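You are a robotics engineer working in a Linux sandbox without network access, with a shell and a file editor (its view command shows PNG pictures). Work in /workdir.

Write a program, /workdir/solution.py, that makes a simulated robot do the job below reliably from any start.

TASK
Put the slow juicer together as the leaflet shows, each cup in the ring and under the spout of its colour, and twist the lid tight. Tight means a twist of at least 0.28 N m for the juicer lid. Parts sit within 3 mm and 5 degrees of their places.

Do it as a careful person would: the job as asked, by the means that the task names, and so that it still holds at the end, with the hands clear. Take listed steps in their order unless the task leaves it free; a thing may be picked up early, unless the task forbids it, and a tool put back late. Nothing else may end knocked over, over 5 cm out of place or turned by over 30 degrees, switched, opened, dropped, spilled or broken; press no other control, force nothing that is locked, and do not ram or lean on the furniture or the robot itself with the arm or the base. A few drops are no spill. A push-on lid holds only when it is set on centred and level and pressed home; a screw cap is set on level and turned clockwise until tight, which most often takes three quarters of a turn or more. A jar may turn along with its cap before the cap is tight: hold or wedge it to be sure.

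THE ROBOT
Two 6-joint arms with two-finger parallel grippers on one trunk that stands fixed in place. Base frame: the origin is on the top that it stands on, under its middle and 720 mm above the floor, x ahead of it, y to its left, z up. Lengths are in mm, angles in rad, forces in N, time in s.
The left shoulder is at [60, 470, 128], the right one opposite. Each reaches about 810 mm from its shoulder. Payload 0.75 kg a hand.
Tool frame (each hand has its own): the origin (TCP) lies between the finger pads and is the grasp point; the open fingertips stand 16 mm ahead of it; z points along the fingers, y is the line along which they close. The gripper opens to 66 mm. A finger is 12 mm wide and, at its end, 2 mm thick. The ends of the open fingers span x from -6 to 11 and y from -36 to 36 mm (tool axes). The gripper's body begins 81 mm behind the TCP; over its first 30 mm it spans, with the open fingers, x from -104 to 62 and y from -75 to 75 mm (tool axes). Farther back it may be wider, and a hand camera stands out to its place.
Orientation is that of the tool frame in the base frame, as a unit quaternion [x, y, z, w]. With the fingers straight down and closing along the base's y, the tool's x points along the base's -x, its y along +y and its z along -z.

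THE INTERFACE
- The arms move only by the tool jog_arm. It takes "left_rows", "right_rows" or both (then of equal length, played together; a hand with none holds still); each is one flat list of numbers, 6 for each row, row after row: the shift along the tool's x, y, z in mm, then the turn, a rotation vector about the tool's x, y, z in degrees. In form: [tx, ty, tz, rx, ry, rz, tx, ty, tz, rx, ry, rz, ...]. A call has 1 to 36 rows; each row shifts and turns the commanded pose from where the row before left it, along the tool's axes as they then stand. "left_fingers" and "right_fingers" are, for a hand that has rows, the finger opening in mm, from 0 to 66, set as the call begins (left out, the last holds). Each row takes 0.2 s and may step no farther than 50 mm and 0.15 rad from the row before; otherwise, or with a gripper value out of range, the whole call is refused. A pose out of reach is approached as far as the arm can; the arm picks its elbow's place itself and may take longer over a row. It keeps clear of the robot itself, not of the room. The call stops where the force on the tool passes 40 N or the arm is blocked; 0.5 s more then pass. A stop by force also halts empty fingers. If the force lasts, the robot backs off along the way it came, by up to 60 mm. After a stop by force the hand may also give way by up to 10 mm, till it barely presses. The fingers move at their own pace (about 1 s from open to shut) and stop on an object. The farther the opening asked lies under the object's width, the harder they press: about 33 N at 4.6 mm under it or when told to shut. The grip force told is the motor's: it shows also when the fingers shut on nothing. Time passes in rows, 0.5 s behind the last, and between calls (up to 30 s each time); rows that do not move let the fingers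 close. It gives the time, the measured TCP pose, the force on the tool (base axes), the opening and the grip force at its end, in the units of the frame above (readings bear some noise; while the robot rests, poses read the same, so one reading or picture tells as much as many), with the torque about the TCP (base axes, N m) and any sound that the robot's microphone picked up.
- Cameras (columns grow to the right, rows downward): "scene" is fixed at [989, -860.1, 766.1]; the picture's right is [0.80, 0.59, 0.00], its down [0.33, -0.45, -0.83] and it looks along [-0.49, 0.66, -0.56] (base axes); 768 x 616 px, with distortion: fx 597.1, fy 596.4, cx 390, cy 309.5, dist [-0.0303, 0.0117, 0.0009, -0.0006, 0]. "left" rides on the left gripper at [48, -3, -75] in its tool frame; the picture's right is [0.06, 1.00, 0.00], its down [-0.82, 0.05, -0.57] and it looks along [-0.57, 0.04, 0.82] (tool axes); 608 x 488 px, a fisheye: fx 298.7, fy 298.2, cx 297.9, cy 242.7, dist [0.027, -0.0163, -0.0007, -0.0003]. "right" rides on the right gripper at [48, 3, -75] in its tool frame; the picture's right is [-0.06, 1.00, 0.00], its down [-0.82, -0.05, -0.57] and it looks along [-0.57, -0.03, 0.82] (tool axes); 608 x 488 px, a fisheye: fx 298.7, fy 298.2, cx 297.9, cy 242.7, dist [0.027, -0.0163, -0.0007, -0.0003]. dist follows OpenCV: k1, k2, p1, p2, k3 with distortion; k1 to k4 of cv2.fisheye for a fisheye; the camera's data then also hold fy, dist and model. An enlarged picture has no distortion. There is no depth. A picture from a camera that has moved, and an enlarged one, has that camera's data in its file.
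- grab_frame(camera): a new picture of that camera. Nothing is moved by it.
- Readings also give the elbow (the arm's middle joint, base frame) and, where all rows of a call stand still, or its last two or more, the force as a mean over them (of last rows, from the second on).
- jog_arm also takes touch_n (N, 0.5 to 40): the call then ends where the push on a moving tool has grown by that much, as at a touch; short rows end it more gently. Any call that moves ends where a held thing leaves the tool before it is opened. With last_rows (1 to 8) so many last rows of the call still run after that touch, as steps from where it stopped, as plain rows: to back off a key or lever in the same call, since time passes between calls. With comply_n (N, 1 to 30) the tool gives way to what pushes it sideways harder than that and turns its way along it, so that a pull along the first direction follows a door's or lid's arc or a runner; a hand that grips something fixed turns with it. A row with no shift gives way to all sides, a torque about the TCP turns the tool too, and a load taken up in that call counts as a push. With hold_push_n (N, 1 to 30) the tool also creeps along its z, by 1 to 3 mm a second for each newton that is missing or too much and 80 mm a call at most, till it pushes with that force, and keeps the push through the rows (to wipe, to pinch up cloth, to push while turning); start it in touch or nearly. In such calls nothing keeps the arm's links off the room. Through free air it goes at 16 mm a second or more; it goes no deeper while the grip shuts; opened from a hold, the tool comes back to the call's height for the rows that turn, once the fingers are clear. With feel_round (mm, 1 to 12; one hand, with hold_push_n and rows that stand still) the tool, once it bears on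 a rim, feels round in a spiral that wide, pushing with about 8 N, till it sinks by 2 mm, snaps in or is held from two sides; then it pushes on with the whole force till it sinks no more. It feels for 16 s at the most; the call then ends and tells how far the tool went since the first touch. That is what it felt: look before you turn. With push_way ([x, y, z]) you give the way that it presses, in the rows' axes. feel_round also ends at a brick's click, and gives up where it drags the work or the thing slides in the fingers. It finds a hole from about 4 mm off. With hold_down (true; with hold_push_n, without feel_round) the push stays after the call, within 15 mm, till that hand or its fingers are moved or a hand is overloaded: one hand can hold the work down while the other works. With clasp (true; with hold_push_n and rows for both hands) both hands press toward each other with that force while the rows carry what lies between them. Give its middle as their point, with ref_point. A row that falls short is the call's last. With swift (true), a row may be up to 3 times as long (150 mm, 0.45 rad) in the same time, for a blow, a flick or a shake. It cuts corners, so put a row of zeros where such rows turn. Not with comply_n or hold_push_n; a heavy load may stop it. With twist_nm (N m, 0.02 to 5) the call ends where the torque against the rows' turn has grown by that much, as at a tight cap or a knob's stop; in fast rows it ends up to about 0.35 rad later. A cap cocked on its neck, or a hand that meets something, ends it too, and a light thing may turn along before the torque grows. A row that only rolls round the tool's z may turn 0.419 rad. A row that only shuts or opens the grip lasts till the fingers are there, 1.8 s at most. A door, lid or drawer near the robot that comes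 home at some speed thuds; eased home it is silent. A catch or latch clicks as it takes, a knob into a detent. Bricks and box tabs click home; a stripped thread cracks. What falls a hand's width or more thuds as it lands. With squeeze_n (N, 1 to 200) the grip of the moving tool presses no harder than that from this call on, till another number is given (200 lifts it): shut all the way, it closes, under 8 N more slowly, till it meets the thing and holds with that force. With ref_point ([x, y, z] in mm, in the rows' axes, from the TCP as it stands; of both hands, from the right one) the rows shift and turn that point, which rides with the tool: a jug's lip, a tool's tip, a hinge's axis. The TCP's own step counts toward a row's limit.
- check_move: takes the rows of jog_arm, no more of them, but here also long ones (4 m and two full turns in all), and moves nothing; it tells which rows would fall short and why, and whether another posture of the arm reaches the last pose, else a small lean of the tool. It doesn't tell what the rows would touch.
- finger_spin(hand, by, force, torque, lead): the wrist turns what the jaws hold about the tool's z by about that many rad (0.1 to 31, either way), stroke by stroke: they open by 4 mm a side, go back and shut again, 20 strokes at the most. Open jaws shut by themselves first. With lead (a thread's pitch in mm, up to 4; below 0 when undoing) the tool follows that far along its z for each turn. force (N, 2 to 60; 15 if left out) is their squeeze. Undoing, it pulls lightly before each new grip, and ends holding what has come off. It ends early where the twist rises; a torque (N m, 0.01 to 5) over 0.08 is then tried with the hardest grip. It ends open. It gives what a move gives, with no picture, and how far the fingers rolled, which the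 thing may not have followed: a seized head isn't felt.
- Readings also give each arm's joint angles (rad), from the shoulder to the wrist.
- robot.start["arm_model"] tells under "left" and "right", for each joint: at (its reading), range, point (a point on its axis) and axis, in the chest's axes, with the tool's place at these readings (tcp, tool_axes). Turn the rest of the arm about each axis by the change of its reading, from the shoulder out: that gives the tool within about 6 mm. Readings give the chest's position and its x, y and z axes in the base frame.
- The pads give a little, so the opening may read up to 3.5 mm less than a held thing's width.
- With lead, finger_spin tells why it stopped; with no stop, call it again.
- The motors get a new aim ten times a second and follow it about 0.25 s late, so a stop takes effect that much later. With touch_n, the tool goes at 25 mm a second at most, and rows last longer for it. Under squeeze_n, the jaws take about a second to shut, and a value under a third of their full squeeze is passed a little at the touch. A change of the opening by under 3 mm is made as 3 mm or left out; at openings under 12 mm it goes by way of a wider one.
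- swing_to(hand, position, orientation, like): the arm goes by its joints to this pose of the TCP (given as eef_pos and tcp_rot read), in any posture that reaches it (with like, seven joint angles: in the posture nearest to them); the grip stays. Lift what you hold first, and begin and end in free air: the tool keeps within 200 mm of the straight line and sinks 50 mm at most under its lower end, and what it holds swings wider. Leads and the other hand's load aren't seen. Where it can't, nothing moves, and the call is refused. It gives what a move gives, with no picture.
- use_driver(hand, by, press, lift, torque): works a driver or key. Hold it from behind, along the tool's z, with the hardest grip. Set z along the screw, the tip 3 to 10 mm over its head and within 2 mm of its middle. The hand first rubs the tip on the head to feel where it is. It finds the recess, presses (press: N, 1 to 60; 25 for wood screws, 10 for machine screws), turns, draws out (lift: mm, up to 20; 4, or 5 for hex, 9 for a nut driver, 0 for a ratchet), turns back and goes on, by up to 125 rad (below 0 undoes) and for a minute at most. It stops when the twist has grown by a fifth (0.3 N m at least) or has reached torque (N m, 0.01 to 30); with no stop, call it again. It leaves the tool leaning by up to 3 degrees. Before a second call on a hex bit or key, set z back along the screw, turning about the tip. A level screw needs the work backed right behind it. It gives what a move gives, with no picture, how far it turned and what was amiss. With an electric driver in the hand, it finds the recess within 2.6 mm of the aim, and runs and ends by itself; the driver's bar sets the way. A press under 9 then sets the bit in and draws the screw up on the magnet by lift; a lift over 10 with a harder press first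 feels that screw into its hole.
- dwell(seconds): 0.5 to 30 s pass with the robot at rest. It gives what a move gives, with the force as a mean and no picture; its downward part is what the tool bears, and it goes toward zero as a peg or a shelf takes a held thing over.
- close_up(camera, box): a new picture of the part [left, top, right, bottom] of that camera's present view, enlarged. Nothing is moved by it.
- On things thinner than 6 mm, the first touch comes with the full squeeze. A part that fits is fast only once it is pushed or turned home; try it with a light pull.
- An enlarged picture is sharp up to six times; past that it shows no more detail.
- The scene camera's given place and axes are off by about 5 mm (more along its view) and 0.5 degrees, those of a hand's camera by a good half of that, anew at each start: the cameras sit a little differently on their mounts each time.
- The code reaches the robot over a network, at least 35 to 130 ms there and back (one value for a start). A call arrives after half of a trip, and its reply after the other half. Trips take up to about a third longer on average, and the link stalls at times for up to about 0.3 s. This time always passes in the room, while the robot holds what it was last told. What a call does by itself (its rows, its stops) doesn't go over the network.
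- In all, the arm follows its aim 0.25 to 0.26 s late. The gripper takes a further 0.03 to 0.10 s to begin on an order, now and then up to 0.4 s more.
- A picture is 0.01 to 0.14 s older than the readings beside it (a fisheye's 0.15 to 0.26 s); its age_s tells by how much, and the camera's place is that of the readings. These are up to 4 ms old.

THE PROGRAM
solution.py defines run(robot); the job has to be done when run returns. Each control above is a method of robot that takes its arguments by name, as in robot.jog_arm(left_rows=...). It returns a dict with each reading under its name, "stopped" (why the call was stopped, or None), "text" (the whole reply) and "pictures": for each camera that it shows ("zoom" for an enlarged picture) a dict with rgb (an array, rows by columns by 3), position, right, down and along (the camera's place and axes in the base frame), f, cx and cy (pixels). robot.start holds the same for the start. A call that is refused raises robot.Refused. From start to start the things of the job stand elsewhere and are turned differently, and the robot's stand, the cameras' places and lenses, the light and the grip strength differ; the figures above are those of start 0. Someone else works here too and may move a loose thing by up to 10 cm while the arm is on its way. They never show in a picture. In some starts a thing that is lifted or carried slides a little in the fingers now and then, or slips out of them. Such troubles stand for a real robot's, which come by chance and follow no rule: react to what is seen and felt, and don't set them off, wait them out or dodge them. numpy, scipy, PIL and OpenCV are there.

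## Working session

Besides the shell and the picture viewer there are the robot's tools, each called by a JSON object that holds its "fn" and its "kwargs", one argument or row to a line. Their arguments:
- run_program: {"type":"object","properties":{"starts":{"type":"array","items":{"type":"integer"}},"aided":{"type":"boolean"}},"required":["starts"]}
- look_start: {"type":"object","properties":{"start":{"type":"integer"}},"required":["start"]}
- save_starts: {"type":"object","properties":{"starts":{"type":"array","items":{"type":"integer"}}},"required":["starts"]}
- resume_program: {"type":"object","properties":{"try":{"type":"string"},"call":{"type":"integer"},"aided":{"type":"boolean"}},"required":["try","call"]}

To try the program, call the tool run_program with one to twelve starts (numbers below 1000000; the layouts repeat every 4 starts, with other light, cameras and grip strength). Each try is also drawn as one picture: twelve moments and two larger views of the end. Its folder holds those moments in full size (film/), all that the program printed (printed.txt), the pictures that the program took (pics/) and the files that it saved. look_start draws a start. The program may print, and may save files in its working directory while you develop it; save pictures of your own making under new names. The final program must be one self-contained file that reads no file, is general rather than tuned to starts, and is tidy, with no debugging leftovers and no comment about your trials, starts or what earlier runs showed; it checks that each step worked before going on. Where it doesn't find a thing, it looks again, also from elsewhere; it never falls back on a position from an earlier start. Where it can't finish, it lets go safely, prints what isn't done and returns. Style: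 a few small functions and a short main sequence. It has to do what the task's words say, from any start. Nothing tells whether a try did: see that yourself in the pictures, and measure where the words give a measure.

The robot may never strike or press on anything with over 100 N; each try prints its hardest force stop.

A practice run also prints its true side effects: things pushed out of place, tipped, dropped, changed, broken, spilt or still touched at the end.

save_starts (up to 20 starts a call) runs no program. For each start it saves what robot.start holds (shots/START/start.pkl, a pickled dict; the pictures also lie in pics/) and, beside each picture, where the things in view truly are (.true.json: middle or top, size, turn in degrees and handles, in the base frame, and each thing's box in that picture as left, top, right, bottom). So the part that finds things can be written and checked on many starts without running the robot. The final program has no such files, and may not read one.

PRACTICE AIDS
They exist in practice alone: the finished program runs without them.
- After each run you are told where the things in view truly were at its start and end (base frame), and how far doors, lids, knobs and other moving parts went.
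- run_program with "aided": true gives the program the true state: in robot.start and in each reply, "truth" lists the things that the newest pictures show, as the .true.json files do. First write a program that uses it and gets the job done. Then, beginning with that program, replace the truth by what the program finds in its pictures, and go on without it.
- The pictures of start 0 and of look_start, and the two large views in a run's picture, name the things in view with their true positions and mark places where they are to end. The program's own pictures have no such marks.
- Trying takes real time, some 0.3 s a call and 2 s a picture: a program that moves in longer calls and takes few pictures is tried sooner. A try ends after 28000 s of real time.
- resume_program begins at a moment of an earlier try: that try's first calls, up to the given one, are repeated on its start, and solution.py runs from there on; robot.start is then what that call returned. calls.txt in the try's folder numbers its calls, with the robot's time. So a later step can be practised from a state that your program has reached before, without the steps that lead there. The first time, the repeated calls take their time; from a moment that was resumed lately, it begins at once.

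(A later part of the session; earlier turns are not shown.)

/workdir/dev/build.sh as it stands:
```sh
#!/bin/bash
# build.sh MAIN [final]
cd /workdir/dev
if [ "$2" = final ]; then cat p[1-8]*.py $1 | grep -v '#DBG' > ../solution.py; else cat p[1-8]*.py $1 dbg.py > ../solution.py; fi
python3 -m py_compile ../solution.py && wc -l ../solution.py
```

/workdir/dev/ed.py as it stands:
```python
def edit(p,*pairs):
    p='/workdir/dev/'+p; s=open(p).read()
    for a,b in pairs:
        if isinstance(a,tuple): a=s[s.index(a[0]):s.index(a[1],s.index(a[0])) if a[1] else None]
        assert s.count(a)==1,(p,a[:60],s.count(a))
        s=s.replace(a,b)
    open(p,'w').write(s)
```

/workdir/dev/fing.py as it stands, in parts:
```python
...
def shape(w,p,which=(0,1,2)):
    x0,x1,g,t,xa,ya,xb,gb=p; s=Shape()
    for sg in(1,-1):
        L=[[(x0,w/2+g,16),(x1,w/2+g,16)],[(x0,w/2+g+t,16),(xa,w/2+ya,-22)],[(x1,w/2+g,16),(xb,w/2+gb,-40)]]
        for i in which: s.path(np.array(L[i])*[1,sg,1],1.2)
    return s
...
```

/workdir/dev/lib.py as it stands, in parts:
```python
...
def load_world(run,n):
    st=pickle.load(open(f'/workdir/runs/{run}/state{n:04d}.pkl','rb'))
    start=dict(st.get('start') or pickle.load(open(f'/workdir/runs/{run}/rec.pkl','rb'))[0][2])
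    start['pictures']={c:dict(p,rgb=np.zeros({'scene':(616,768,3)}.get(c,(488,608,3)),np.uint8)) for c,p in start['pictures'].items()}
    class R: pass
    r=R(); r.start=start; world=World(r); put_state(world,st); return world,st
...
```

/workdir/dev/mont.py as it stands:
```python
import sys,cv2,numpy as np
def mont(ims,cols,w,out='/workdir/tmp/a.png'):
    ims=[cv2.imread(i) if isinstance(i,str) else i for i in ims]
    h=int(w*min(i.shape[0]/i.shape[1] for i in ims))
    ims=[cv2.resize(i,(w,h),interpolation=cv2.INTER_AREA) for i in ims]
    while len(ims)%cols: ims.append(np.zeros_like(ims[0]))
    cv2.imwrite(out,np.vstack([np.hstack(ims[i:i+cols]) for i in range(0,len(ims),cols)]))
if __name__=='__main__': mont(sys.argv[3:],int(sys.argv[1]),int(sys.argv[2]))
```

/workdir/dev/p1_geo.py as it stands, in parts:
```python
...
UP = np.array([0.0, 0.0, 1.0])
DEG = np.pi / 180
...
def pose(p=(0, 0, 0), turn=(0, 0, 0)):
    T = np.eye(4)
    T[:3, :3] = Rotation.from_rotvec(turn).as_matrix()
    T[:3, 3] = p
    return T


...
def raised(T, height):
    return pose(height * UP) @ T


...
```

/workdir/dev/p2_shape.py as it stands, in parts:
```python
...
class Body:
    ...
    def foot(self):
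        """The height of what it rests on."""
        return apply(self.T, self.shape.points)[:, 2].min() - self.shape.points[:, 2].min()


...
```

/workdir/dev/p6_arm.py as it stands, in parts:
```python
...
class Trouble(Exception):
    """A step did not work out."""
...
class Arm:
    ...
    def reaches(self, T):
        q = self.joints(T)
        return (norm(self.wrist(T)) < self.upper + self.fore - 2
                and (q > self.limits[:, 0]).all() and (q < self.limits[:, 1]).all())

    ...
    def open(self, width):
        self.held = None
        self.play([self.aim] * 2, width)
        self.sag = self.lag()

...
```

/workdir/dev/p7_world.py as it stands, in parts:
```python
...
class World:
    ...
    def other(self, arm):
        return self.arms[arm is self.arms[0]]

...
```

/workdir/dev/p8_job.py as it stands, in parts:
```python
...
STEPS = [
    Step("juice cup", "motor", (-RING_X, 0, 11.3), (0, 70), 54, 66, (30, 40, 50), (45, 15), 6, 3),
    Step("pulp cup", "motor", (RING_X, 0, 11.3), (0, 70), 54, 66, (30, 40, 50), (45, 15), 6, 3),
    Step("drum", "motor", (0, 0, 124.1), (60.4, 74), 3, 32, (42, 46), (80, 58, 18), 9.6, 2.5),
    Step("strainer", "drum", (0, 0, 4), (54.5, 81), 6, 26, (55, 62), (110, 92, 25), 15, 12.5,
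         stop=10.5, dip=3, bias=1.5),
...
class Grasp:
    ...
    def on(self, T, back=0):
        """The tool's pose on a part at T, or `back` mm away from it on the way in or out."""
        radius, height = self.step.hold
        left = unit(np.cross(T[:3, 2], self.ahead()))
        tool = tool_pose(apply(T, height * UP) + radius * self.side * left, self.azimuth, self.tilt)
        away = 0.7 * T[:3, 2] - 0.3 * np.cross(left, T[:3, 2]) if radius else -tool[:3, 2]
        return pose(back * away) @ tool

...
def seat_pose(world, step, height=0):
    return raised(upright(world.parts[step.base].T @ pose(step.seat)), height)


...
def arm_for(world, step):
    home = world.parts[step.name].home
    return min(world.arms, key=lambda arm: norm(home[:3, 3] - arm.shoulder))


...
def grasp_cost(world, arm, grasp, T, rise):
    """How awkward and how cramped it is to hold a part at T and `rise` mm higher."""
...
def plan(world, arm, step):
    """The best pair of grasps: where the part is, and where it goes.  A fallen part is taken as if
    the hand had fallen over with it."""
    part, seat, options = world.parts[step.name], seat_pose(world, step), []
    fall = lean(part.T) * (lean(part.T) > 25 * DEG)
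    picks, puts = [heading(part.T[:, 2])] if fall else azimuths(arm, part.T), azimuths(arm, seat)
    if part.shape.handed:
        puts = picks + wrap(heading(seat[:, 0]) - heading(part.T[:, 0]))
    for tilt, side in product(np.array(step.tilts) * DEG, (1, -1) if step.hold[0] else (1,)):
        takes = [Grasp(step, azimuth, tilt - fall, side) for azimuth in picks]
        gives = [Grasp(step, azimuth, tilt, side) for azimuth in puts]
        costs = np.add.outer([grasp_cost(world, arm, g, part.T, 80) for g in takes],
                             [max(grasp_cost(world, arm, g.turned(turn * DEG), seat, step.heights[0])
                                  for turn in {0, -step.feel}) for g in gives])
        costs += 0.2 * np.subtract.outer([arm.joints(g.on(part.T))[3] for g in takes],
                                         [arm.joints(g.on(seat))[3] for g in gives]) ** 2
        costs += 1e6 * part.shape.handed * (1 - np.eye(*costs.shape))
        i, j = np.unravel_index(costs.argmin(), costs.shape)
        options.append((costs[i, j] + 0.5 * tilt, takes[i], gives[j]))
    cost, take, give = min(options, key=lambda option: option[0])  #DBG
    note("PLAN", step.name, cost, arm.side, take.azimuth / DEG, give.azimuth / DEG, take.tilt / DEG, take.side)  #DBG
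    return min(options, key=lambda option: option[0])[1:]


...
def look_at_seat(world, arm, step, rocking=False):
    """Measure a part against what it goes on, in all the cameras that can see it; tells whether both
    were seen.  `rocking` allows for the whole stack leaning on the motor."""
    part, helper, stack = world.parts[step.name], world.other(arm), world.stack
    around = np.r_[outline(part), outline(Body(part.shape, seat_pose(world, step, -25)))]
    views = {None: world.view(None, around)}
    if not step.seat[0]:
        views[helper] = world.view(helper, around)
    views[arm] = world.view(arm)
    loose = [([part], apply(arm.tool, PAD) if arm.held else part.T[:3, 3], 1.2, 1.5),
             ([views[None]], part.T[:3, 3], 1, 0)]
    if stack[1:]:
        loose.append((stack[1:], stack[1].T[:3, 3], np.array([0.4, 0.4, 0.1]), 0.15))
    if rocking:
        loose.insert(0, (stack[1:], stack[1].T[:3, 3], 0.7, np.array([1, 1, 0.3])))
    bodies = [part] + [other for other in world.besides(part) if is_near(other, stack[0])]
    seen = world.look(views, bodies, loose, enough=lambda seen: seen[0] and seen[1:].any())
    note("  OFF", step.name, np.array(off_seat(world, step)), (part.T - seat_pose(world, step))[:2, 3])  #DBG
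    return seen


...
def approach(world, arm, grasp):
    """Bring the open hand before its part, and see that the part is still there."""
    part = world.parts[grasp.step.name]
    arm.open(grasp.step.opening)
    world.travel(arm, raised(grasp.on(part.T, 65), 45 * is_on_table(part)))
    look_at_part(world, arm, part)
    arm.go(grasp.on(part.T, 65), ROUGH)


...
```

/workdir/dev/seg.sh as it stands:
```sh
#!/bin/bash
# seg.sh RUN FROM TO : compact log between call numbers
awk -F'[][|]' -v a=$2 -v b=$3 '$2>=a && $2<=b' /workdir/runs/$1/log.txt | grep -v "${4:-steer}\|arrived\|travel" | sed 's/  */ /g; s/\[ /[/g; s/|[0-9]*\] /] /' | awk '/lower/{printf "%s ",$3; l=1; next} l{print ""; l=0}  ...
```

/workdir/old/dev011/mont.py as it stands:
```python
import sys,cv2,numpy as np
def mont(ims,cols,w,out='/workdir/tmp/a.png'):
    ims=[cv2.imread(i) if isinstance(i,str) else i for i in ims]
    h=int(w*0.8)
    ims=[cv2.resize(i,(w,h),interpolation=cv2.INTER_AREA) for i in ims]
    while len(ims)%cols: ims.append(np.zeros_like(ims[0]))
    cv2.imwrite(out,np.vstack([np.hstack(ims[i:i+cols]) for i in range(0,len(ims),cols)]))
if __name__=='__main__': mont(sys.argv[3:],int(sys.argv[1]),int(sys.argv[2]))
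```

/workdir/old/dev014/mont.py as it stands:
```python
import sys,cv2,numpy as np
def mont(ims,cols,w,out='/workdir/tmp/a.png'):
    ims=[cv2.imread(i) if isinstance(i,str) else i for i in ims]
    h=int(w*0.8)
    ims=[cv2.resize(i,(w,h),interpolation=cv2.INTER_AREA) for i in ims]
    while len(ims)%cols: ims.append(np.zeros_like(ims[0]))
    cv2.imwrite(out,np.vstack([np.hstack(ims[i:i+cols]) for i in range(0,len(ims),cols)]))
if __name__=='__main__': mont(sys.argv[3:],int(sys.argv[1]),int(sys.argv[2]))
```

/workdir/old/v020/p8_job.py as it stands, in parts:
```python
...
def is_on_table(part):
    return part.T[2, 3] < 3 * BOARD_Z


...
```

{"fn": "run_program", "kwargs": {
  "starts": [23,24],
  "aided": true
}}

```text
start 23: the program ran to its end; ended at 132 s after 91 calls; force stops 0; side effects: none; picture: runs/023_start23/film.png
truly, at the start (base frame, mm): juicer motor middle [469.0, -45.0, 87.0], turned 88.0 degrees; juice cup middle [553.0, -410.0, 56.0], turned 90.0 degrees; pulp cup middle [561.0, 362.0, 56.0], turned 81.0 degrees; juicer drum middle [415.0, -340.0, 51.0], turned 90.0 degrees; juicer strainer middle [529.0, 226.0, 46.0], turned 81.0 degrees; juicer auger middle [553.0, -280.0, 51.0], turned 90.0 degrees; juicer pusher middle [378.0, 227.0, 50.0], turned 81.0 degrees; juicer lid middle [413.0, 363.0, 51.0], turned 81.0 degrees; grey draining board middle [465.0, 299.0, 4.0], turned 81.0 degrees; white draining board middle [475.0, -340.0, 4.0], turned 90.0 degrees; juicer leaflet middle [169.0, -57.0, 133.0], turned 86.0 degrees
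truly, at the end (base frame, mm): juicer motor middle [469.0, -45.0, 87.0], turned 88.0 degrees; juice cup middle [569.0, -406.0, 35.0], turned 99.0 degrees; pulp cup middle [561.0, 362.0, 56.0], turned 81.0 degrees; juicer drum middle [415.0, -340.0, 51.0], turned 90.0 degrees; juicer strainer middle [529.0, 226.0, 46.0], turned 81.0 degrees; juicer auger middle [553.0, -280.0, 51.0], turned 90.0 degrees; juicer pusher middle [378.0, 227.0, 50.0], turned 81.0 degrees; juicer lid middle [413.0, 363.0, 51.0], turned 81.0 degrees; white draining board middle [475.0, -340.0, 4.0], turned 90.0 degrees; grey draining board middle [465.0, 299.0, 4.0], turned 81.0 degrees
trouble: the juice cup or its seat was lost from sight
trouble: a place is out of the right arm's reach
trouble: a place is out of the right arm's reach
trouble: a place is out of the right arm's reach
trouble: a place is out of the right arm's reach
trouble: a place is out of the right arm's reach
not done: the juice cup is not in its place, the pulp cup is not in its place, the drum is not in its place, the strainer is not in its place, the auger is not in its place, the lid is not in its place, the lid is not tight, the pusher is not in its place

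start 24: the program ran to its end; ended at 163 s after 110 calls; force stops 0; side effects: none; picture: runs/023_start24/film.png
truly, at the start (base frame, mm): juicer motor middle [470.0, -50.0, 87.0], turned 89.0 degrees; juice cup middle [537.0, -410.0, 56.0], turned 90.0 degrees; pulp cup middle [548.0, 354.0, 56.0], turned 99.0 degrees; juicer drum middle [399.0, -340.0, 51.0], turned 90.0 degrees; juicer strainer middle [561.0, 214.0, 46.0], turned 99.0 degrees; juicer auger middle [537.0, -280.0, 51.0], turned 90.0 degrees; juicer pusher middle [416.0, 168.0, 50.0], turned 99.0 degrees; juicer lid middle [407.0, 308.0, 51.0], turned 99.0 degrees; grey draining board middle [477.0, 264.0, 4.0], turned 99.0 degrees; juicer leaflet middle [187.0, -25.0, 133.0], turned 95.0 degrees; white draining board middle [459.0, -340.0, 4.0], turned 90.0 degrees
truly, at the end (base frame, mm): juicer motor middle [470.0, -50.0, 87.0], turned 89.0 degrees; juice cup middle [529.0, -364.0, 35.0], turned 112.0 degrees; pulp cup middle [548.0, 354.0, 56.0], turned 99.0 degrees; juicer drum middle [396.0, -339.0, 51.0], turned 89.0 degrees; juicer strainer middle [561.0, 214.0, 46.0], turned 99.0 degrees; juicer auger middle [537.0, -280.0, 51.0], turned 90.0 degrees; juicer pusher middle [416.0, 168.0, 50.0], turned 99.0 degrees; juicer lid middle [407.0, 308.0, 51.0], turned 99.0 degrees; white draining board middle [459.0, -340.0, 4.0], turned 90.0 degrees; grey draining board middle [477.0, 264.0, 4.0], turned 99.0 degrees
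trouble: the juice cup is not where it should be
trouble: the juice cup or its seat was lost from sight
trouble: a place is out of the right arm's reach
trouble: a place is out of the right arm's reach
trouble: a place is out of the right arm's reach
trouble: a place is out of the right arm's reach
not done: the juice cup is not in its place, the pulp cup is not in its place, the drum is not in its place, the strainer is not in its place, the auger is not in its place, the lid is not in its place, the lid is not tight, the pusher is not in its place
```

```bash
cd /workdir; dev/seg.sh 023_start23 30 100 | head -60; echo; dev/seg.sh 023_start24 60 110 | head -50
```

```text
[32] look juice cup 16.1 s:93/68|r:84/64 [2.1 0.6] [0.8 0. ] [1.1 0. ] est [87.4 -367.4 8.2 0. ] TRUE [84. -365. 8. 0.]
[37] look juice cup 16.4 s:93/68|r:84/68 [0.5 0.1] [0.1 0. ] [1.1 0. ] est [87.3 -367.4 8.1 0. ] TRUE [84. -365. 8. 0.]
[37] grasp miss [0.3 -0.7 -0.7 -0.5 0.4 -0. ]
[38] width 54.40
[41] look juice cup 17.4 s:97/34|r:87/77 [0.5 0.1] [1.7 0.3] [0.9 0. ] est [85.1 -367.5 36.8 0.1] TRUE [82. -365. 36. 0.]
[46] DROPPED juice cup 0.00
[46] CHECKPOINT dropped 46
[50] BADLOOK juice cup 9.7 s:16/84|r:26/86 [5.1 0.6] [1.2 0.7] [0.6 0. ] est [-5. -125.1 55.6 0.5] TRUE [100. -361. 6. 89.]
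[50] BADLOOK juice cup 10.3 s:17/84|r:22/90 [7.7 1.1] [0.9 0.6] [0.3 0. ] est [-7.4 -118.6 56.5 7. ] TRUE [100. -361. 6. 89.]
[50] BADLOOK juice cup 10.4 s:17/84|r:24/88 [4.5 0.7] [0.5 0.5] [0.7 0. ] est [-4.9 -119. 57.7 6.1] TRUE [100. -361. 6. 89.]
[50] BADLOOK juice cup 11.2 s:9/85|r:22/90 [5. 0.5] [0.6 0.4] [0.3 0. ] est [-11.1 -103.9 58.1 17.8] TRUE [100. -361. 6. 89.]
[50] OFF juice cup [23. 43.6 0.2] [0.9 -23. ]
[50] TROUBLE the juice cup or its seat was lost from sight
[50] CHECKPOINT trouble 50
[58] look motor 0.0 s:82/ est [0.2 -0.7 0.5 0. ] TRUE [0. 0. 0. 0.]
[59] look lid 19.7 l:53/73,74,59,75 [1.8 0.2] est [-59.2 406.3 8. 0. ] TRUE [-56. 408. 8. 0.]
[60] look drum 21.4 r:82/76,42,91 [2.8 0.1] est [-51.5 -296.8 8. 0. ] TRUE [-54. -295. 8. 0.]
[60] CHECKPOINT juice cup 60
[62] BADLOOK juice cup 11.1 s:10/85|r:36/79 [0.2 0.1] [0.8 0.6] [0.5 0. ] est [-3.9 -107.8 10.6 0.6] TRUE [100. -361. 6. 89.]
[62] BADLOOK juice cup 14.5 s:16/84|r:57/80 [0.2 0.1] [0.1 0.3] [0.2 0. ] est [-14.7 -123. 9.8 19.4] TRUE [100. -361. 6. 89.]
[62] BADLOOK juice cup 11.2 s:11/85|r:34/80 [0.6 0.1] [0.8 0.5] [0.5 0. ] est [-2.7 -108.4 11.5 0.5] TRUE [100. -361. 6. 89.]
[62] BADLOOK juice cup 12.9 s:21/83|r:44/80 [0.4 0.1] [0.3 0.1] [0.1 0. ] est [-15.2 -123.2 12. 20.5] TRUE [100. -361. 6. 89.]
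[62] OFF juice cup [0. 0. 0.] [0. 0.]
[64] BADLOOK juice cup 11.7 s:9/80|r:47/78 [0.2 0.1] [0.9 1.1] [0.6 0. ] est [-4.4 -130.5 53.7 0.8] TRUE [100. -361. 6. 89.]
[64] BADLOOK juice cup 13.9 s:12/84|r:58/79 [0.2 0.1] [0.1 0.1] [0.3 0. ] est [3.6 -124.4 67. 6.3] TRUE [100. -361. 6. 89.]
[64] BADLOOK juice cup 12.0 s:9/79|r:47/79 [0.6 0.1] [0.9 0.8] [0.6 0. ] est [-4.3 -130.2 53.7 0.6] TRUE [100. -361. 6. 89.]
[64] BADLOOK juice cup 13.3 s:16/82|r:49/80 [0.6 0.1] [0.2 0. ] [0.3 0. ] est [2.9 -120.9 63.8 8.1] TRUE [100. -361. 6. 89.]
[64] OFF juice cup [21.8 43.3 0.4] [-1.1 -21.8]
[66] look juice cup 0.0 s:42/ est [319.3 -471.2 7.5 0.4] TRUE [100. -361. 6. 89.]
[67] BADLOOK juice cup 0.0 s:38/ est [43.1 -185.8 0.4 2.5] TRUE [100. -361. 6. 89.]
[68] look juice cup 0.0 s:42/ est [-0.9 83.5 6.7 0.3] TRUE [100. -361. 6. 89.]
[69] BADLOOK juice cup 0.0 s:30/ est [-32.5 248.8 4.5 2.2] TRUE [100. -361. 6. 89.]
[70] look juice cup 0.0 s:89/ est [102.7 -361.1 33.4 88.9] TRUE [100. -361. 6. 89.]
[70] PLAN juice cup 28.69 right 9.33 79.47 -38.90 1
[71] TROUBLE a place is out of the right arm's reach
[71] CHECKPOINT trouble 71
[72] look motor 0.0 s:86/ est [0.3 -0.4 0.4 0. ] TRUE [0. 0. 0. 0.]
[73] look lid 18.4 l:52/72,74,51,75 [0.3 0.1] est [-59.3 406.2 8. 0. ] TRUE [-56. 408. 8. 0.]
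[74] look drum 23.0 r:83/77,67 [0.4 0.1] est [-51.5 -296.8 8. 0. ] TRUE [-54. -295. 8. 0.]
[74] CHECKPOINT juice cup 74
[75] look juice cup 0.0 s:89/ est [102.7 -361.2 33.4 88.9] TRUE [100. -361. 6. 89.]
[75] PLAN juice cup 28.70 right 9.34 79.48 -38.92 1
[76] TROUBLE a place is out of the right arm's reach
[76] CHECKPOINT trouble 76
[77] look motor 0.0 s:84/ est [0.2 -0.4 0.4 0. ] TRUE [0. 0. 0. 0.]
[78] look lid 20.2 l:52/75,80,59,72 [0.3 0. ] est [-59.3 406.3 8. 0. ] TRUE [-56. 408. 8. 0.]
[79] look drum 22.6 r:83/76,65 [0.4 0. ] est [-51.5 -296.8 8. 0. ] TRUE [-54. -295. 8. 0.]
[79] CHECKPOINT juice cup 79
[80] look juice cup 0.0 s:87/ est [102.6 -361.1 33.4 88.9] TRUE [100. -361. 6. 89.]
[80] PLAN juice cup 28.69 right 9.33 79.47 -38.91 1
[81] TROUBLE a place is out of the right arm's reach
[81] CHECKPOINT trouble 81
[82] look motor 0.0 s:85/ est [0.2 -0.4 0.4 0. ] TRUE [0. 0. 0. 0.]
[83] look lid 19.3 l:53/75,74,53,75 [0.2 0.1] est [-59.3 406.3 8. 0. ] TRUE [-56. 408. 8. 0.]
[84] look drum 22.1 r:80/76,66 [0.3 0. ] est [-51.5 -296.8 8. 0. ] TRUE [-54. -295. 8. 0.]
[84] CHECKPOINT juice cup 84
[85] look juice cup 0.0 s:87/ est [102.7 -361.1 33.4 88.9] TRUE [100. -361. 6. 89.]
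[85] PLAN juice cup 28.69 right 9.33 79.47 -38.90 1
[86] TROUBLE a place is out of the right arm's reach
[86] CHECKPOINT trouble 86

[62] DROPPED juice cup 0.00
[62] CHECKPOINT dropped 62
[66] BADLOOK juice cup 10.6 s:6/88|r:39/78 [3.1 0.6] [0.7 0.6] [0.3 0. ] est [-4.6 -126.8 56.5 0.7] TRUE [59. -314. 6. 89.]
[66] BADLOOK juice cup 18.3 s:43/89|r:51/93 [2.6 0.7] [0.1 0.5] [0.1 0. ] est [-10.4 -113.2 59.2 7. ] TRUE [59. -314. 6. 89.]
[66] BADLOOK juice cup 18.0 s:44/88|r:49/93 [4.3 0.8] [0.1 0.1] [0.2 0. ] est [-10.4 -113.3 59.2 6.9] TRUE [59. -314. 6. 89.]
[66] look juice cup 20.1 s:45/89|r:67/94 [4.1 0.8] [0.1 0.3] [0.1 0. ] est [-17.3 -107.9 60.2 8.7] TRUE [59. -314. 6. 89.]
[66] OFF juice cup [21.1 48.9 8.7] [-20.1 6.3]
[75] BADLOOK juice cup 12.7 s:10/88|r:44/92 [0.8 0.2] [0.9 0.8] [0.3 0. ] est [-2.6 -105.9 21. 0.7] TRUE [59. -314. 6. 89.]
[75] BADLOOK juice cup 13.7 s:28/87|r:42/92 [0.8 0.2] [0.1 0. ] [0.2 0. ] est [-3.7 -108.2 12.8 2.8] TRUE [59. -314. 6. 89.]
[75] BADLOOK juice cup 13.4 s:25/86|r:42/92 [0.9 0.2] [0.3 0.3] [0.3 0. ] est [-3.7 -108. 12.7 2.6] TRUE [59. -314. 6. 89.]
[75] BADLOOK juice cup 12.0 s:23/86|r:45/83 [1.1 0.3] [0.9 1.1] [0.2 0. ] est [-1.4 -109.4 4.8 1.2] TRUE [59. -314. 6. 89.]
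[75] OFF juice cup [2.8 10.7 0.3] [-2.3 1.6]
[75] TROUBLE the juice cup or its seat was lost from sight
[75] CHECKPOINT trouble 75
[81] look motor 0.0 s:86/ est [0. -0.1 0.1 0. ] TRUE [0. 0. 0. 0.]
[82] look lid 20.8 l:59/70,81,66,76 [0.1 0. ] est [-64.8 357.1 8. 0. ] TRUE [-63. 358. 8. 0.]
[83] look drum 21.6 r:91/76,37,70 [6.2 0.8] est [-68.1 -290.9 8. 0. ] TRUE [-74. -289. 8. 0.]
[83] CHECKPOINT juice cup 83
[85] BADLOOK juice cup 13.7 s:12/87|r:48/77 [0.2 0.1] [1.4 0.8] [0.6 0. ] est [-1.1 -109.7 11.2 0.8] TRUE [59. -314. 6. 89.]
[85] BADLOOK juice cup 14.8 s:20/88|r:50/76 [0.2 0. ] [0.2 0.1] [0.5 0. ] est [-6.5 -114.2 11.9 6.2] TRUE [59. -314. 6. 89.]
[85] BADLOOK juice cup 13.6 s:12/87|r:49/77 [0.8 0.2] [1.2 0.6] [0.6 0. ] est [-1. -109.2 11. 0.6] TRUE [59. -314. 6. 89.]
[85] BADLOOK juice cup 14.6 s:19/88|r:47/77 [0.9 0.1] [0.5 0.3] [0.4 0. ] est [-6.7 -114. 11.8 5.9] TRUE [59. -314. 6. 89.]
[85] OFF juice cup [0. 0. 0.] [0. 0.]
[87] BADLOOK juice cup 12.1 s:8/85|r:46/75 [0.2 0.1] [0.8 1.3] [0.5 0. ] est [-1.9 -106.6 21.8 1.3] TRUE [59. -314. 6. 89.]
[87] BADLOOK juice cup 15.0 s:22/86|r:54/75 [0.2 0.1] [0.2 0.5] [0.4 0. ] est [-5.2 -115.6 17.7 4.2] TRUE [59. -314. 6. 89.]
[87] BADLOOK juice cup 11.7 s:9/85|r:41/75 [0.6 0.2] [0.9 1.2] [0.5 0. ] est [-1.3 -106.2 21.6 1.1] TRUE [59. -314. 6. 89.]
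[87] BADLOOK juice cup 15.3 s:22/86|r:55/75 [0.9 0.1] [0.2 0.1] [0.4 0. ] est [-5.2 -115.7 17.8 4.2] TRUE [59. -314. 6. 89.]
[87] OFF juice cup [0.3 9.8 0.1] [-0.1 0.3]
[88] BADLOOK juice cup 0.0 s:21/ est [-4.3 -116.2 16.2 5.2] TRUE [59. -314. 6. 89.]
[90] BADLOOK juice cup 0.0 s:38/ est [61. -157.3 3.7 2.3] TRUE [59. -314. 6. 89.]
[91] BADLOOK juice cup 0.0 s:23/ est [-126.5 -115.6 -2. 4.8] TRUE [59. -314. 6. 89.]
[92] BADLOOK juice cup 0.0 s:19/ est [-120.3 -116.5 5.9 3.3] TRUE [59. -314. 6. 89.]
[93] BADLOOK juice cup 0.0 s:24/ est [114.3 -253.3 6.1 2.2] TRUE [59. -314. 6. 89.]
[94] look juice cup 0.0 s:89/ est [61.6 -314.3 33.2 89. ] TRUE [59. -314. 6. 89.]
[94] PLAN juice cup 35.05 right 22.14 96.88 -38.98 1
[95] TROUBLE a place is out of the right arm's reach
[95] CHECKPOINT trouble 95
[96] look motor 0.0 s:87/ est [0.1 -0.1 0.1 0. ] TRUE [0. 0. 0. 0.]
[97] look lid 20.5 l:59/69,81,59,81 [0.1 0. ] est [-64.8 357.1 8. 0. ] TRUE [-63. 358. 8. 0.]
[98] look drum 28.6 r:90/75,90,73 [0.1 0.1] est [-68.1 -290.9 8. 0. ] TRUE [-74. -289. 8. 0.]
[98] CHECKPOINT juice cup 98
[99] look juice cup 0.0 s:90/ est [61.6 -314.3 33.2 89. ] TRUE [59. -314. 6. 89.]
[99] PLAN juice cup 35.05 right 22.14 96.88 -38.99 1
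[100] TROUBLE a place is out of the right arm's reach
[100] CHECKPOINT trouble 100
[101] look motor 0.0 s:89/ est [0.1 -0.1 0.1 0. ] TRUE [0. 0. 0. 0.]
[102] look lid 21.4 l:59/70,83,64,80 [0.1 0. ] est [-64.8 357.1 8. 0. ] TRUE [-63. 358. 8. 0.]
[103] look drum 28.0 r:89/77,88,63 [0.1 0. ] est [-68.1 -290.9 8. 0. ] TRUE [-74. -289. 8. 0.]
[103] CHECKPOINT juice cup 103
[104] look juice cup 0.0 s:89/ est [61.5 -314.3 33.2 89. ] TRUE [59. -314. 6. 89.]
```

View /workdir/runs/023_start23/film.png

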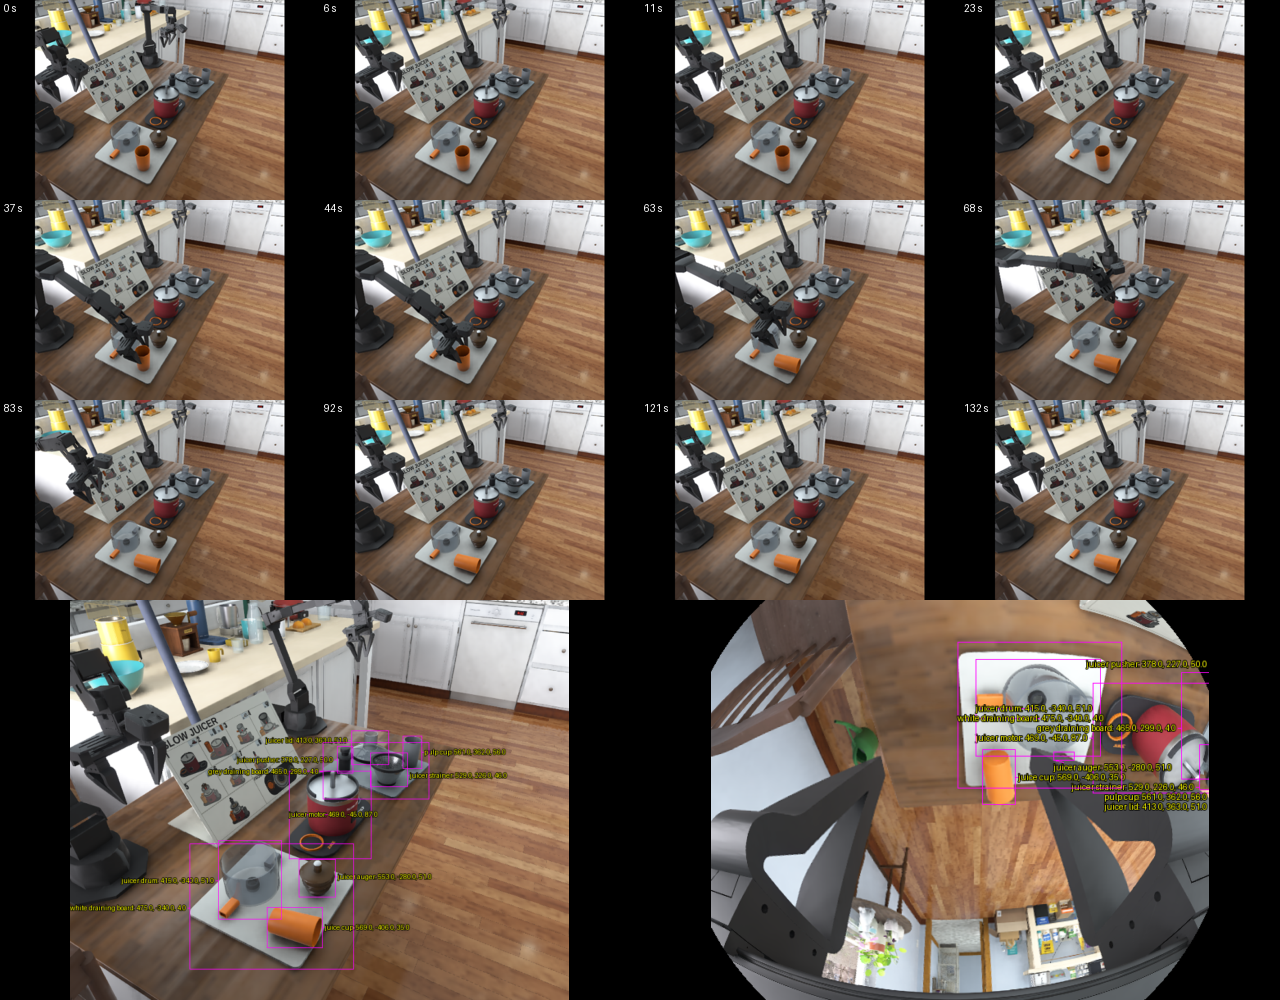

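```bash
cd /workdir; python3 - <<'E'
exec(open('dev/ed.py').read())
edit('p8_job.py',
 ("""    for tilt, side in product(np.array(step.tilts) * DEG, (1, -1) if step.hold[0] else (1,)):
""","""    tilts = np.array(range(30, 91, 10) if fall else step.tilts) * DEG
    for tilt, side in product(tilts, (1, -1) if step.hold[0] else (1,)):
"""),
 ("""    part, helper, stack = world.parts[step.name], world.other(arm), world.stack
""","""    part, helper, stack = world.parts[step.name], world.other(arm), world.stack
    if arm.held and arm.width < step.width / 4:
        raise Trouble(f"the {step.name} has slipped out of the fingers")
"""))
E
cat dev/lib.py | head -40; cat dev/t_lie.py | head -40
```

```text
import glob,pickle,sys,time,json
sys.path.insert(0,'/workdir/dev')
for f in sorted(glob.glob('/workdir/dev/p[1-8]*.py')): exec(compile(open(f).read(),f,'exec'))
from mont import mont
def note(*a): print(*[f"{x:.2f}" if isinstance(x,(float,np.floating)) else x for x in a])
def show(*a): pass
np.set_printoptions(precision=2,suppress=True,linewidth=200)
def overlay(view,bodies,others=(),crop=None,col=(0,255,0),scale=1):
    im=cv2.cvtColor(view.rgb,cv2.COLOR_RGB2BGR).copy()
    if scale!=1: im=cv2.resize(im,None,fx=scale,fy=scale,interpolation=cv2.INTER_CUBIC)
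    allp=[]
    for b in bodies:
        _,px,_=visible_edges(view,b,list(bodies)+list(others)); px=(px+.5)*scale-.5; allp.append(px)
        for p in px: cv2.circle(im,(int(round(p[0]*16)),int(round(p[1]*16))),16,col,-1,cv2.LINE_AA,4)
    if crop:
        p=np.concatenate(allp); c=(p.min(0)+p.max(0))/2; h=max((np.ptp(p[:,0]))/1.25,np.ptp(p[:,1]))/2*crop
        s=614/(2*h)
        im=cv2.warpAffine(im,np.array([[s,0,384-s*c[0]],[0,s,307-s*c[1]]]),(768,614),flags=cv2.INTER_LINEAR)
    return im
def nm(t): return t['name'].replace('juicer ','')
def truth_pose(t): return pose([*t['centre'][:2],t['foot_top_z'][0]],UP*t['yaw']*DEG)

def pics(run):
    """call number -> picture dict with rgb"""
    rec=pickle.load(open(f'/workdir/runs/{run}/rec.pkl','rb'))
    files=sorted((f for f in glob.glob(f'/workdir/runs/{run}/pics/*.png') if '/000_' not in f),key=lambda f:int(f.split('/')[-1].split('_')[0]))
    calls=[n for n,(k,a,o) in enumerate(rec) if n and o.get('pictures')]
    return rec,dict(zip(calls,files))
def pic(rec,files,n):
    p=dict(list(rec[n][2]['pictures'].values())[0]); p['rgb']=cv2.imread(files[n])[...,::-1].copy(); return p

def mkview(d):
    v=View.__new__(View); v.T=d['T'].copy(); v.focal,v.middle,v.model,v.dist=d['focal'],d['middle'],d['model'],d['dist']
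    v.rgb=cv2.imread(d['file'])[...,::-1].copy(); v.size=np.array(v.rgb.shape[1::-1]); v.blurs={}; v.maps={}; v.tone=np.log(v.rgb.astype('f')+40); return v
def looks(run): return {l['n']:l for l in pickle.load(open(f'/workdir/tmp/looks_{run}.pkl','rb'))}
def load_world(run,n):
    st=pickle.load(open(f'/workdir/runs/{run}/state{n:04d}.pkl','rb'))
    start=dict(st.get('start') or pickle.load(open(f'/workdir/runs/{run}/rec.pkl','rb'))[0][2])
    start['pictures']={c:dict(p,rgb=np.zeros({'scene':(616,768,3)}.get(c,(488,608,3)),np.uint8)) for c,p in start['pictures'].items()}
    class R: pass
exec(open('/workdir/dev/lib.py').read())
run,name=sys.argv[1],sys.argv[2]
rec,files=pics(run)
st=sorted(glob.glob(f'/workdir/runs/{run}/state*'))[-1]; world,_=load_world(run,int(st[-8:-4]))
ims=[]
for n in [n for n in files if rec[n][0]=='grab_frame' and rec[n][1]['camera']=='scene'][-1:]:
    v=View(pic(rec,files,n)); v.T=world.scene.T; t=time.process_time()
    c=candidates(v,name,WORK_AREA,8,SHAPES[name].lies*DEG,6); print(n,time.process_time()-t)
    print([x for x in rec[n][2]['truth'] if name in x['name']])
    for T in c: print(apply(T,UP*42),heading(T[:,2])/DEG)
    cv2.imwrite('/workdir/tmp/a.png',overlay(v,[Body(SHAPES[name],T) for T in c],scale=2))
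```

```bash
cd /workdir; cat > dev/t_plan_lie.py <<'E'
exec(open('/workdir/dev/lib.py').read())
note=lambda *a:None
for n,name in ((18,'juice cup'),(153,'strainer'),(201,'auger'),(385,'pusher')):
    world,_=load_world('022_start23',n)
    step=[s for s in STEPS if s.name==name][0]; part=world.parts[name]; T0=part.T.copy(); arm=arm_for(world,step)
    print(name,arm.side)
    for h in range(-180,180,30):
        T=pose(T0[:3,3]+[0,0,40],h*DEG*UP)@pose(turn=(0,part.shape.lies*DEG,0))@pose(-40*UP); part.T=T; part.T=raised(T,8-part.foot())
        take,give=plan(world,arm,step)
        print('  ',h,'take %.0f cost %.1f  give %.0f cost %.1f'%(take.tilt/DEG,grasp_cost(world,arm,take,part.T,80),give.tilt/DEG,grasp_cost(world,arm,give,seat_pose(world,step),step.heights[0])),arm.reaches(raised(take.on(part.T,65),45)))
E
python3 dev/t_plan_lie.py
```

```text
juice cup right
   -180 take -28 cost 14.8  give 60 cost 1.4 True
   -150 take -48 cost 8.6  give 40 cost 0.1 True
   -120 take -38 cost 2.1  give 50 cost 0.5 True
   -90 take -38 cost 1.5  give 50 cost 0.5 True
   -60 take -28 cost 2.0  give 60 cost 1.4 True
   -30 take -18 cost 3.8  give 70 cost 5.6 False
   0 take -18 cost 7.6  give 70 cost 4.4 False
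   30 take -18 cost 7.7  give 70 cost 4.4 False
   60 take -18 cost 4.0  give 70 cost 4.4 True
   90 take -28 cost 4.4  give 60 cost 1.4 True
   120 take -28 cost 9.8  give 60 cost 1.4 True
   150 take -8 cost 2.9  give 80 cost 10.4 True
strainer left
   -180 take -5 cost 2.2  give 60 cost 0.2 True
   -150 take -5 cost 1.4  give 60 cost 0.2 True
   -120 take -5 cost 0.9  give 60 cost 0.2 True
   -90 take -5 cost 0.4  give 60 cost 0.2 True
   -60 take 5 cost 0.3  give 70 cost 0.1 True
   -30 take 15 cost 0.1  give 80 cost 0.0 True
   0 take 5 cost 0.3  give 70 cost 0.1 True
   30 take -5 cost 0.5  give 60 cost 0.2 True
   60 take -5 cost 0.8  give 60 cost 0.2 True
   90 take -5 cost 1.3  give 60 cost 0.2 True
   120 take -5 cost 2.1  give 60 cost 0.2 True
   150 take -5 cost 6.5  give 60 cost 0.2 True
auger right
   -180 take -20 cost 2.3  give 50 cost 0.4 True
   -150 take -30 cost 4.1  give 40 cost 1.5 True
   -120 take -10 cost 1.9  give 60 cost 0.1 True
   -90 take -10 cost 1.2  give 60 cost 0.1 True
   -60 take -10 cost 1.4  give 60 cost 0.1 True
   -30 take 10 cost 0.6  give 80 cost 0.1 True
   0 take 10 cost 0.4  give 80 cost 0.1 True
   30 take 10 cost 0.3  give 80 cost 0.1 True
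   60 take 10 cost 0.5  give 80 cost 0.1 True
   90 take 10 cost 0.8  give 80 cost 0.1 True
   120 take 0 cost 1.1  give 70 cost 0.1 True
   150 take 0 cost 1.6  give 70 cost 0.1 True
pusher left
   -180 take 8 cost 2.2  give 90 cost 0.2 True
   -150 take 8 cost 1.5  give 90 cost 0.2 True
   -120 take -2 cost 0.9  give 80 cost 0.2 True
   -90 take -2 cost 0.5  give 80 cost 0.2 True
   -60 take -2 cost 0.5  give 80 cost 0.2 True
   -30 take -2 cost 0.2  give 80 cost 0.2 True
   0 take -2 cost 0.4  give 80 cost 0.2 True
   30 take -2 cost 0.7  give 80 cost 0.2 True
   60 take -2 cost 1.2  give 80 cost 0.2 True
   90 take -2 cost 1.8  give 80 cost 0.2 True
   120 take -12 cost 2.6  give 70 cost 0.7 True
   150 take -12 cost 5.6  give 70 cost 0.7 True
```

```bash
cd /workdir; python3 - <<'E'
exec(open('dev/ed.py').read())
edit('p8_job.py',
 ("""45 * is_on_table(part)))""","""45 * (is_on_table(part) and grasp.tilt > 0.4)))"""))
E
sed -i 's/arm.reaches(raised(take.on(part.T,65),45))/arm.reaches(take.on(part.T,65))/' dev/t_plan_lie.py; python3 dev/t_plan_lie.py | head -13; dev/build.sh x8.py
```

```text
juice cup right
   -180 take -28 cost 14.8  give 60 cost 1.4 True
   -150 take -48 cost 8.6  give 40 cost 0.1 True
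   -120 take -38 cost 2.1  give 50 cost 0.5 True
   -90 take -38 cost 1.5  give 50 cost 0.5 True
   -60 take -28 cost 2.0  give 60 cost 1.4 True
   -30 take -18 cost 3.8  give 70 cost 5.6 False
   0 take -18 cost 7.6  give 70 cost 4.4 False
   30 take -18 cost 7.7  give 70 cost 4.4 False
   60 take -18 cost 4.0  give 70 cost 4.4 True
   90 take -28 cost 4.4  give 60 cost 1.4 True
   120 take -28 cost 9.8  give 60 cost 1.4 True
   150 take -8 cost 2.9  give 80 cost 10.4 True
1648 ../solution.py
```

{"fn": "run_program", "kwargs": {
  "starts": [23,24],
  "aided": true
}}

```text
start 23: the program ran to its end; ended at 168 s after 109 calls; force stops 0; side effects: ju juice is still touched; picture: runs/024_start23/film.png
truly, at the start (base frame, mm): juicer motor middle [469.0, -45.0, 87.0], turned 88.0 degrees; juice cup middle [553.0, -410.0, 56.0], turned 90.0 degrees; pulp cup middle [561.0, 362.0, 56.0], turned 81.0 degrees; juicer drum middle [415.0, -340.0, 51.0], turned 90.0 degrees; juicer strainer middle [529.0, 226.0, 46.0], turned 81.0 degrees; juicer auger middle [553.0, -280.0, 51.0], turned 90.0 degrees; juicer pusher middle [378.0, 227.0, 50.0], turned 81.0 degrees; juicer lid middle [413.0, 363.0, 51.0], turned 81.0 degrees; grey draining board middle [465.0, 299.0, 4.0], turned 81.0 degrees; white draining board middle [475.0, -340.0, 4.0], turned 90.0 degrees; juicer leaflet middle [169.0, -57.0, 133.0], turned 86.0 degrees
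truly, at the end (base frame, mm): juicer motor middle [469.0, -45.0, 87.0], turned 88.0 degrees; juice cup middle [572.0, -409.0, 66.0], turned 98.0 degrees; pulp cup middle [561.0, 362.0, 56.0], turned 81.0 degrees; juicer drum middle [415.0, -340.0, 51.0], turned 90.0 degrees; juicer strainer middle [529.0, 226.0, 46.0], turned 81.0 degrees; juicer auger middle [553.0, -280.0, 51.0], turned 90.0 degrees; juicer pusher middle [378.0, 227.0, 50.0], turned 81.0 degrees; juicer lid middle [413.0, 363.0, 51.0], turned 81.0 degrees; white draining board middle [475.0, -340.0, 4.0], turned 90.0 degrees; grey draining board middle [465.0, 299.0, 4.0], turned 81.0 degrees
trouble: the juice cup has slipped out of the fingers
trouble: a place is out of the right arm's reach
trouble: a place is out of the right arm's reach
trouble: a place is out of the right arm's reach
trouble: a place is out of the right arm's reach
trouble: a place is out of the right arm's reach
trouble: a place is out of the right arm's reach
trouble: a place is out of the right arm's reach
trouble: a place is out of the right arm's reach
trouble: a place is out of the right arm's reach
trouble: a place is out of the right arm's reach
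trouble: a place is out of the right arm's reach
not done: the juice cup is not in its place, the pulp cup is not in its place, the drum is not in its place, the strainer is not in its place, the auger is not in its place, the lid is not in its place, the lid is not tight, the pusher is not in its place, the hands are not clear

start 24: the program ran to its end; ended at 155 s after 93 calls; force stops 0; side effects: ju juice is still touched; picture: runs/024_start24/film.png
truly, at the start (base frame, mm): juicer motor middle [470.0, -50.0, 87.0], turned 89.0 degrees; juice cup middle [537.0, -410.0, 56.0], turned 90.0 degrees; pulp cup middle [548.0, 354.0, 56.0], turned 99.0 degrees; juicer drum middle [399.0, -340.0, 51.0], turned 90.0 degrees; juicer strainer middle [561.0, 214.0, 46.0], turned 99.0 degrees; juicer auger middle [537.0, -280.0, 51.0], turned 90.0 degrees; juicer pusher middle [416.0, 168.0, 50.0], turned 99.0 degrees; juicer lid middle [407.0, 308.0, 51.0], turned 99.0 degrees; grey draining board middle [477.0, 264.0, 4.0], turned 99.0 degrees; juicer leaflet middle [187.0, -25.0, 133.0], turned 95.0 degrees; white draining board middle [459.0, -340.0, 4.0], turned 90.0 degrees
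truly, at the end (base frame, mm): juicer motor middle [470.0, -50.0, 87.0], turned 89.0 degrees; juice cup middle [557.0, -402.0, 65.0], turned 99.0 degrees; pulp cup middle [548.0, 354.0, 56.0], turned 99.0 degrees; juicer drum middle [399.0, -340.0, 51.0], turned 90.0 degrees; juicer strainer middle [561.0, 214.0, 46.0], turned 99.0 degrees; juicer auger middle [537.0, -280.0, 51.0], turned 90.0 degrees; juicer pusher middle [416.0, 168.0, 50.0], turned 99.0 degrees; juicer lid middle [407.0, 308.0, 51.0], turned 99.0 degrees; white draining board middle [459.0, -340.0, 4.0], turned 90.0 degrees; grey draining board middle [477.0, 264.0, 4.0], turned 99.0 degrees
trouble: the juice cup has slipped out of the fingers
trouble: the juice cup is not where it should be
trouble: a place is out of the right arm's reach
trouble: a place is out of the right arm's reach
trouble: a place is out of the right arm's reach
trouble: a place is out of the right arm's reach
trouble: a place is out of the right arm's reach
trouble: a place is out of the right arm's reach
trouble: a place is out of the right arm's reach
trouble: a place is out of the right arm's reach
trouble: a place is out of the right arm's reach
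trouble: a place is out of the right arm's reach
not done: the juice cup is not in its place, the pulp cup is not in its place, the drum is not in its place, the strainer is not in its place, the auger is not in its place, the lid is not in its place, the lid is not tight, the pusher is not in its place, the hands are not clear
```

```bash
cd /workdir; dev/seg.sh 024_start23 62 110 xx | cut -c1-170| head -60; grep travel runs/024_start23/log.txt | tail -4
```

```text
[64] look motor 0.0 s:86/ est [0.3 -0.4 0.5 0. ] TRUE [0. 0. 0. 0.]
[65] look motor 19.3 l:69/59,77,69 [0.2 0. ] est [0. 0. 0. 0.] TRUE [0. 0. 0. 0.]
[66] look motor 27.1 r:77/85,68,87 [0.5 0.1] est [0. 0. 0. 0.] TRUE [0. 0. 0. 0.]
[66] CHECKPOINT juice cup 66
[67] look juice cup 0.0 s:87/ est [105.1 -364. 33.2 88.9] TRUE [102. -363. 6. 89.]
[67] PLAN juice cup 15.70 right 9.38 29.47 -8.89 1
[69] TROUBLE a place is out of the right arm's reach
[69] CHECKPOINT trouble 69
[72] look motor 0.0 s:85/ est [0.2 -0.5 0.4 0. ] TRUE [0. 0. 0. 0.]
[73] look motor 20.1 l:69/61,78,72 [0.2 0. ] est [0. 0. -0. 0.] TRUE [0. 0. 0. 0.]
[74] look motor 27.0 r:76/83,76,92 [0.2 0. ] est [0. 0. -0. 0.] TRUE [0. 0. 0. 0.]
[74] CHECKPOINT juice cup 74
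[75] look juice cup 0.0 s:88/ est [105.2 -364. 33.3 88.9] TRUE [102. -363. 6. 89.]
[75] PLAN juice cup 15.71 right 9.40 29.47 -8.91 1
[77] TROUBLE a place is out of the right arm's reach
[77] CHECKPOINT trouble 77
[80] look motor 0.0 s:85/ est [0.2 -0.4 0.4 0. ] TRUE [0. 0. 0. 0.]
[81] look motor 19.5 l:69/60,80,68 [0.1 0. ] est [0. 0. -0. 0.] TRUE [0. 0. 0. 0.]
[82] look motor 25.3 r:75/81,72,82 [0.3 0. ] est [0. 0. -0. 0.] TRUE [0. 0. 0. 0.]
[82] CHECKPOINT juice cup 82
[83] look juice cup 0.0 s:88/ est [105.2 -363.9 33.2 88.9] TRUE [102. -363. 6. 89.]
[83] PLAN juice cup 15.70 right 9.39 29.46 -8.91 1
[85] TROUBLE a place is out of the right arm's reach
[85] CHECKPOINT trouble 85
[88] look motor 0.0 s:85/ est [0.2 -0.4 0.4 0. ] TRUE [0. 0. 0. 0.]
[89] look motor 19.8 l:70/61,79,67 [0.1 0. ] est [0. 0. 0. 0.] TRUE [0. 0. 0. 0.]
[90] look motor 26.1 r:74/82,73,81 [0.3 0.1] est [0. 0. 0. 0.] TRUE [0. 0. 0. 0.]
[90] CHECKPOINT juice cup 90
[91] look juice cup 0.0 s:88/ est [105.2 -364. 33.2 88.9] TRUE [102. -363. 6. 89.]
[91] PLAN juice cup 15.70 right 9.38 29.46 -8.89 1
[96] look juice cup 16.3 s:87/|r:91/75 [6.2 0.7] [0.5 0.1] [0.9 0. ] est [105.9 -364.8 34.8 88.9] TRUE [102. -363. 6. 89.]
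[98] look juice cup 15.4 s:88/|r:91/67 [1.4 0.3] [1.6 0. ] [0.3 0. ] est [105.4 -364. 33.5 89. ] TRUE [102. -363. 6. 89.]
[100] steer [0. 0. -27.9 -6.9 13.7 4.1] [0. 0. -16.] [0.5 0.9 3.7 -0.1 -0.7 0.2] [-1.5 0.3 -1.9]
[101] steer [0. 0. 11.6 -3.4 -8.9 2.4] [0. 0. 16.] [-2.2 -0.3 -3.1 -0.4 -0.3 0.1] [5.6 1.4 -1.7]
[102] steer [0. -6.5 0. 0.7 -4.9 2. ] [0. -0. -0.] [-1.4 -0.1 -1.8 -0.2 -0.5 0. ] [6.5 2.5 -2.6]
[103] steer [0. -3.9 0. -0. -2.6 0.1] [0. 0. -0.] [-1.4 -0.1 -0.4 -0.2 -0.6 0.1] [5.7 1.9 -2.6]
[105] look juice cup 12.6 s:90/|r:95/75 [0.4 0.4] [0.7 0.3] [0.1 0. ] est [105. -364. 33. 88.7] TRUE [102. -363. 6. 89.]
[105] grasp miss [-0.8 -0.5 0.2 -0.6 -0.7 -0.1]
[106] width 54.00
[109] look juice cup 18.0 s:96/99|r:99/66 [1. 0.4] [0.8 0.6] [0.4 0. ] est [106.3 -364.5 64.2 88.3] TRUE [103. -364. 37. 89.]
[109] TROUBLE a place is out of the right arm's reach
[109] CHECKPOINT trouble 109
[109] TROUBLE a place is out of the right arm's reach
[109] CHECKPOINT trouble 109
[109] TROUBLE a place is out of the right arm's reach
[109] CHECKPOINT trouble 109
[109] TROUBLE a place is out of the right arm's reach
[109] CHECKPOINT trouble 109
[109] TROUBLE a place is out of the right arm's reach
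[109] CHECKPOINT trouble 109
[109] TROUBLE a place is out of the right arm's reach
[109] CHECKPOINT trouble 109
[109] TROUBLE a place is out of the right arm's reach
[109] CHECKPOINT trouble 109
[109] cpu 64.30
[109|168] travel right gap 28 up 140.00 88.84 q [-0.3  0.4  2.1  1.7  1.3 -2.4] 0
[109|168] travel right gap 28 up 140.00 88.84 q [-0.3  0.4  2.1  1.7  1.3 -2.4] 0
[109|168] travel right gap 28 up 140.00 88.84 q [-0.3  0.4  2.1  1.7  1.3 -2.4] 0
[109|168] travel right gap 28 up 140.00 88.84 q [-0.3  0.4  2.1  1.7  1.3 -2.4] 0
```

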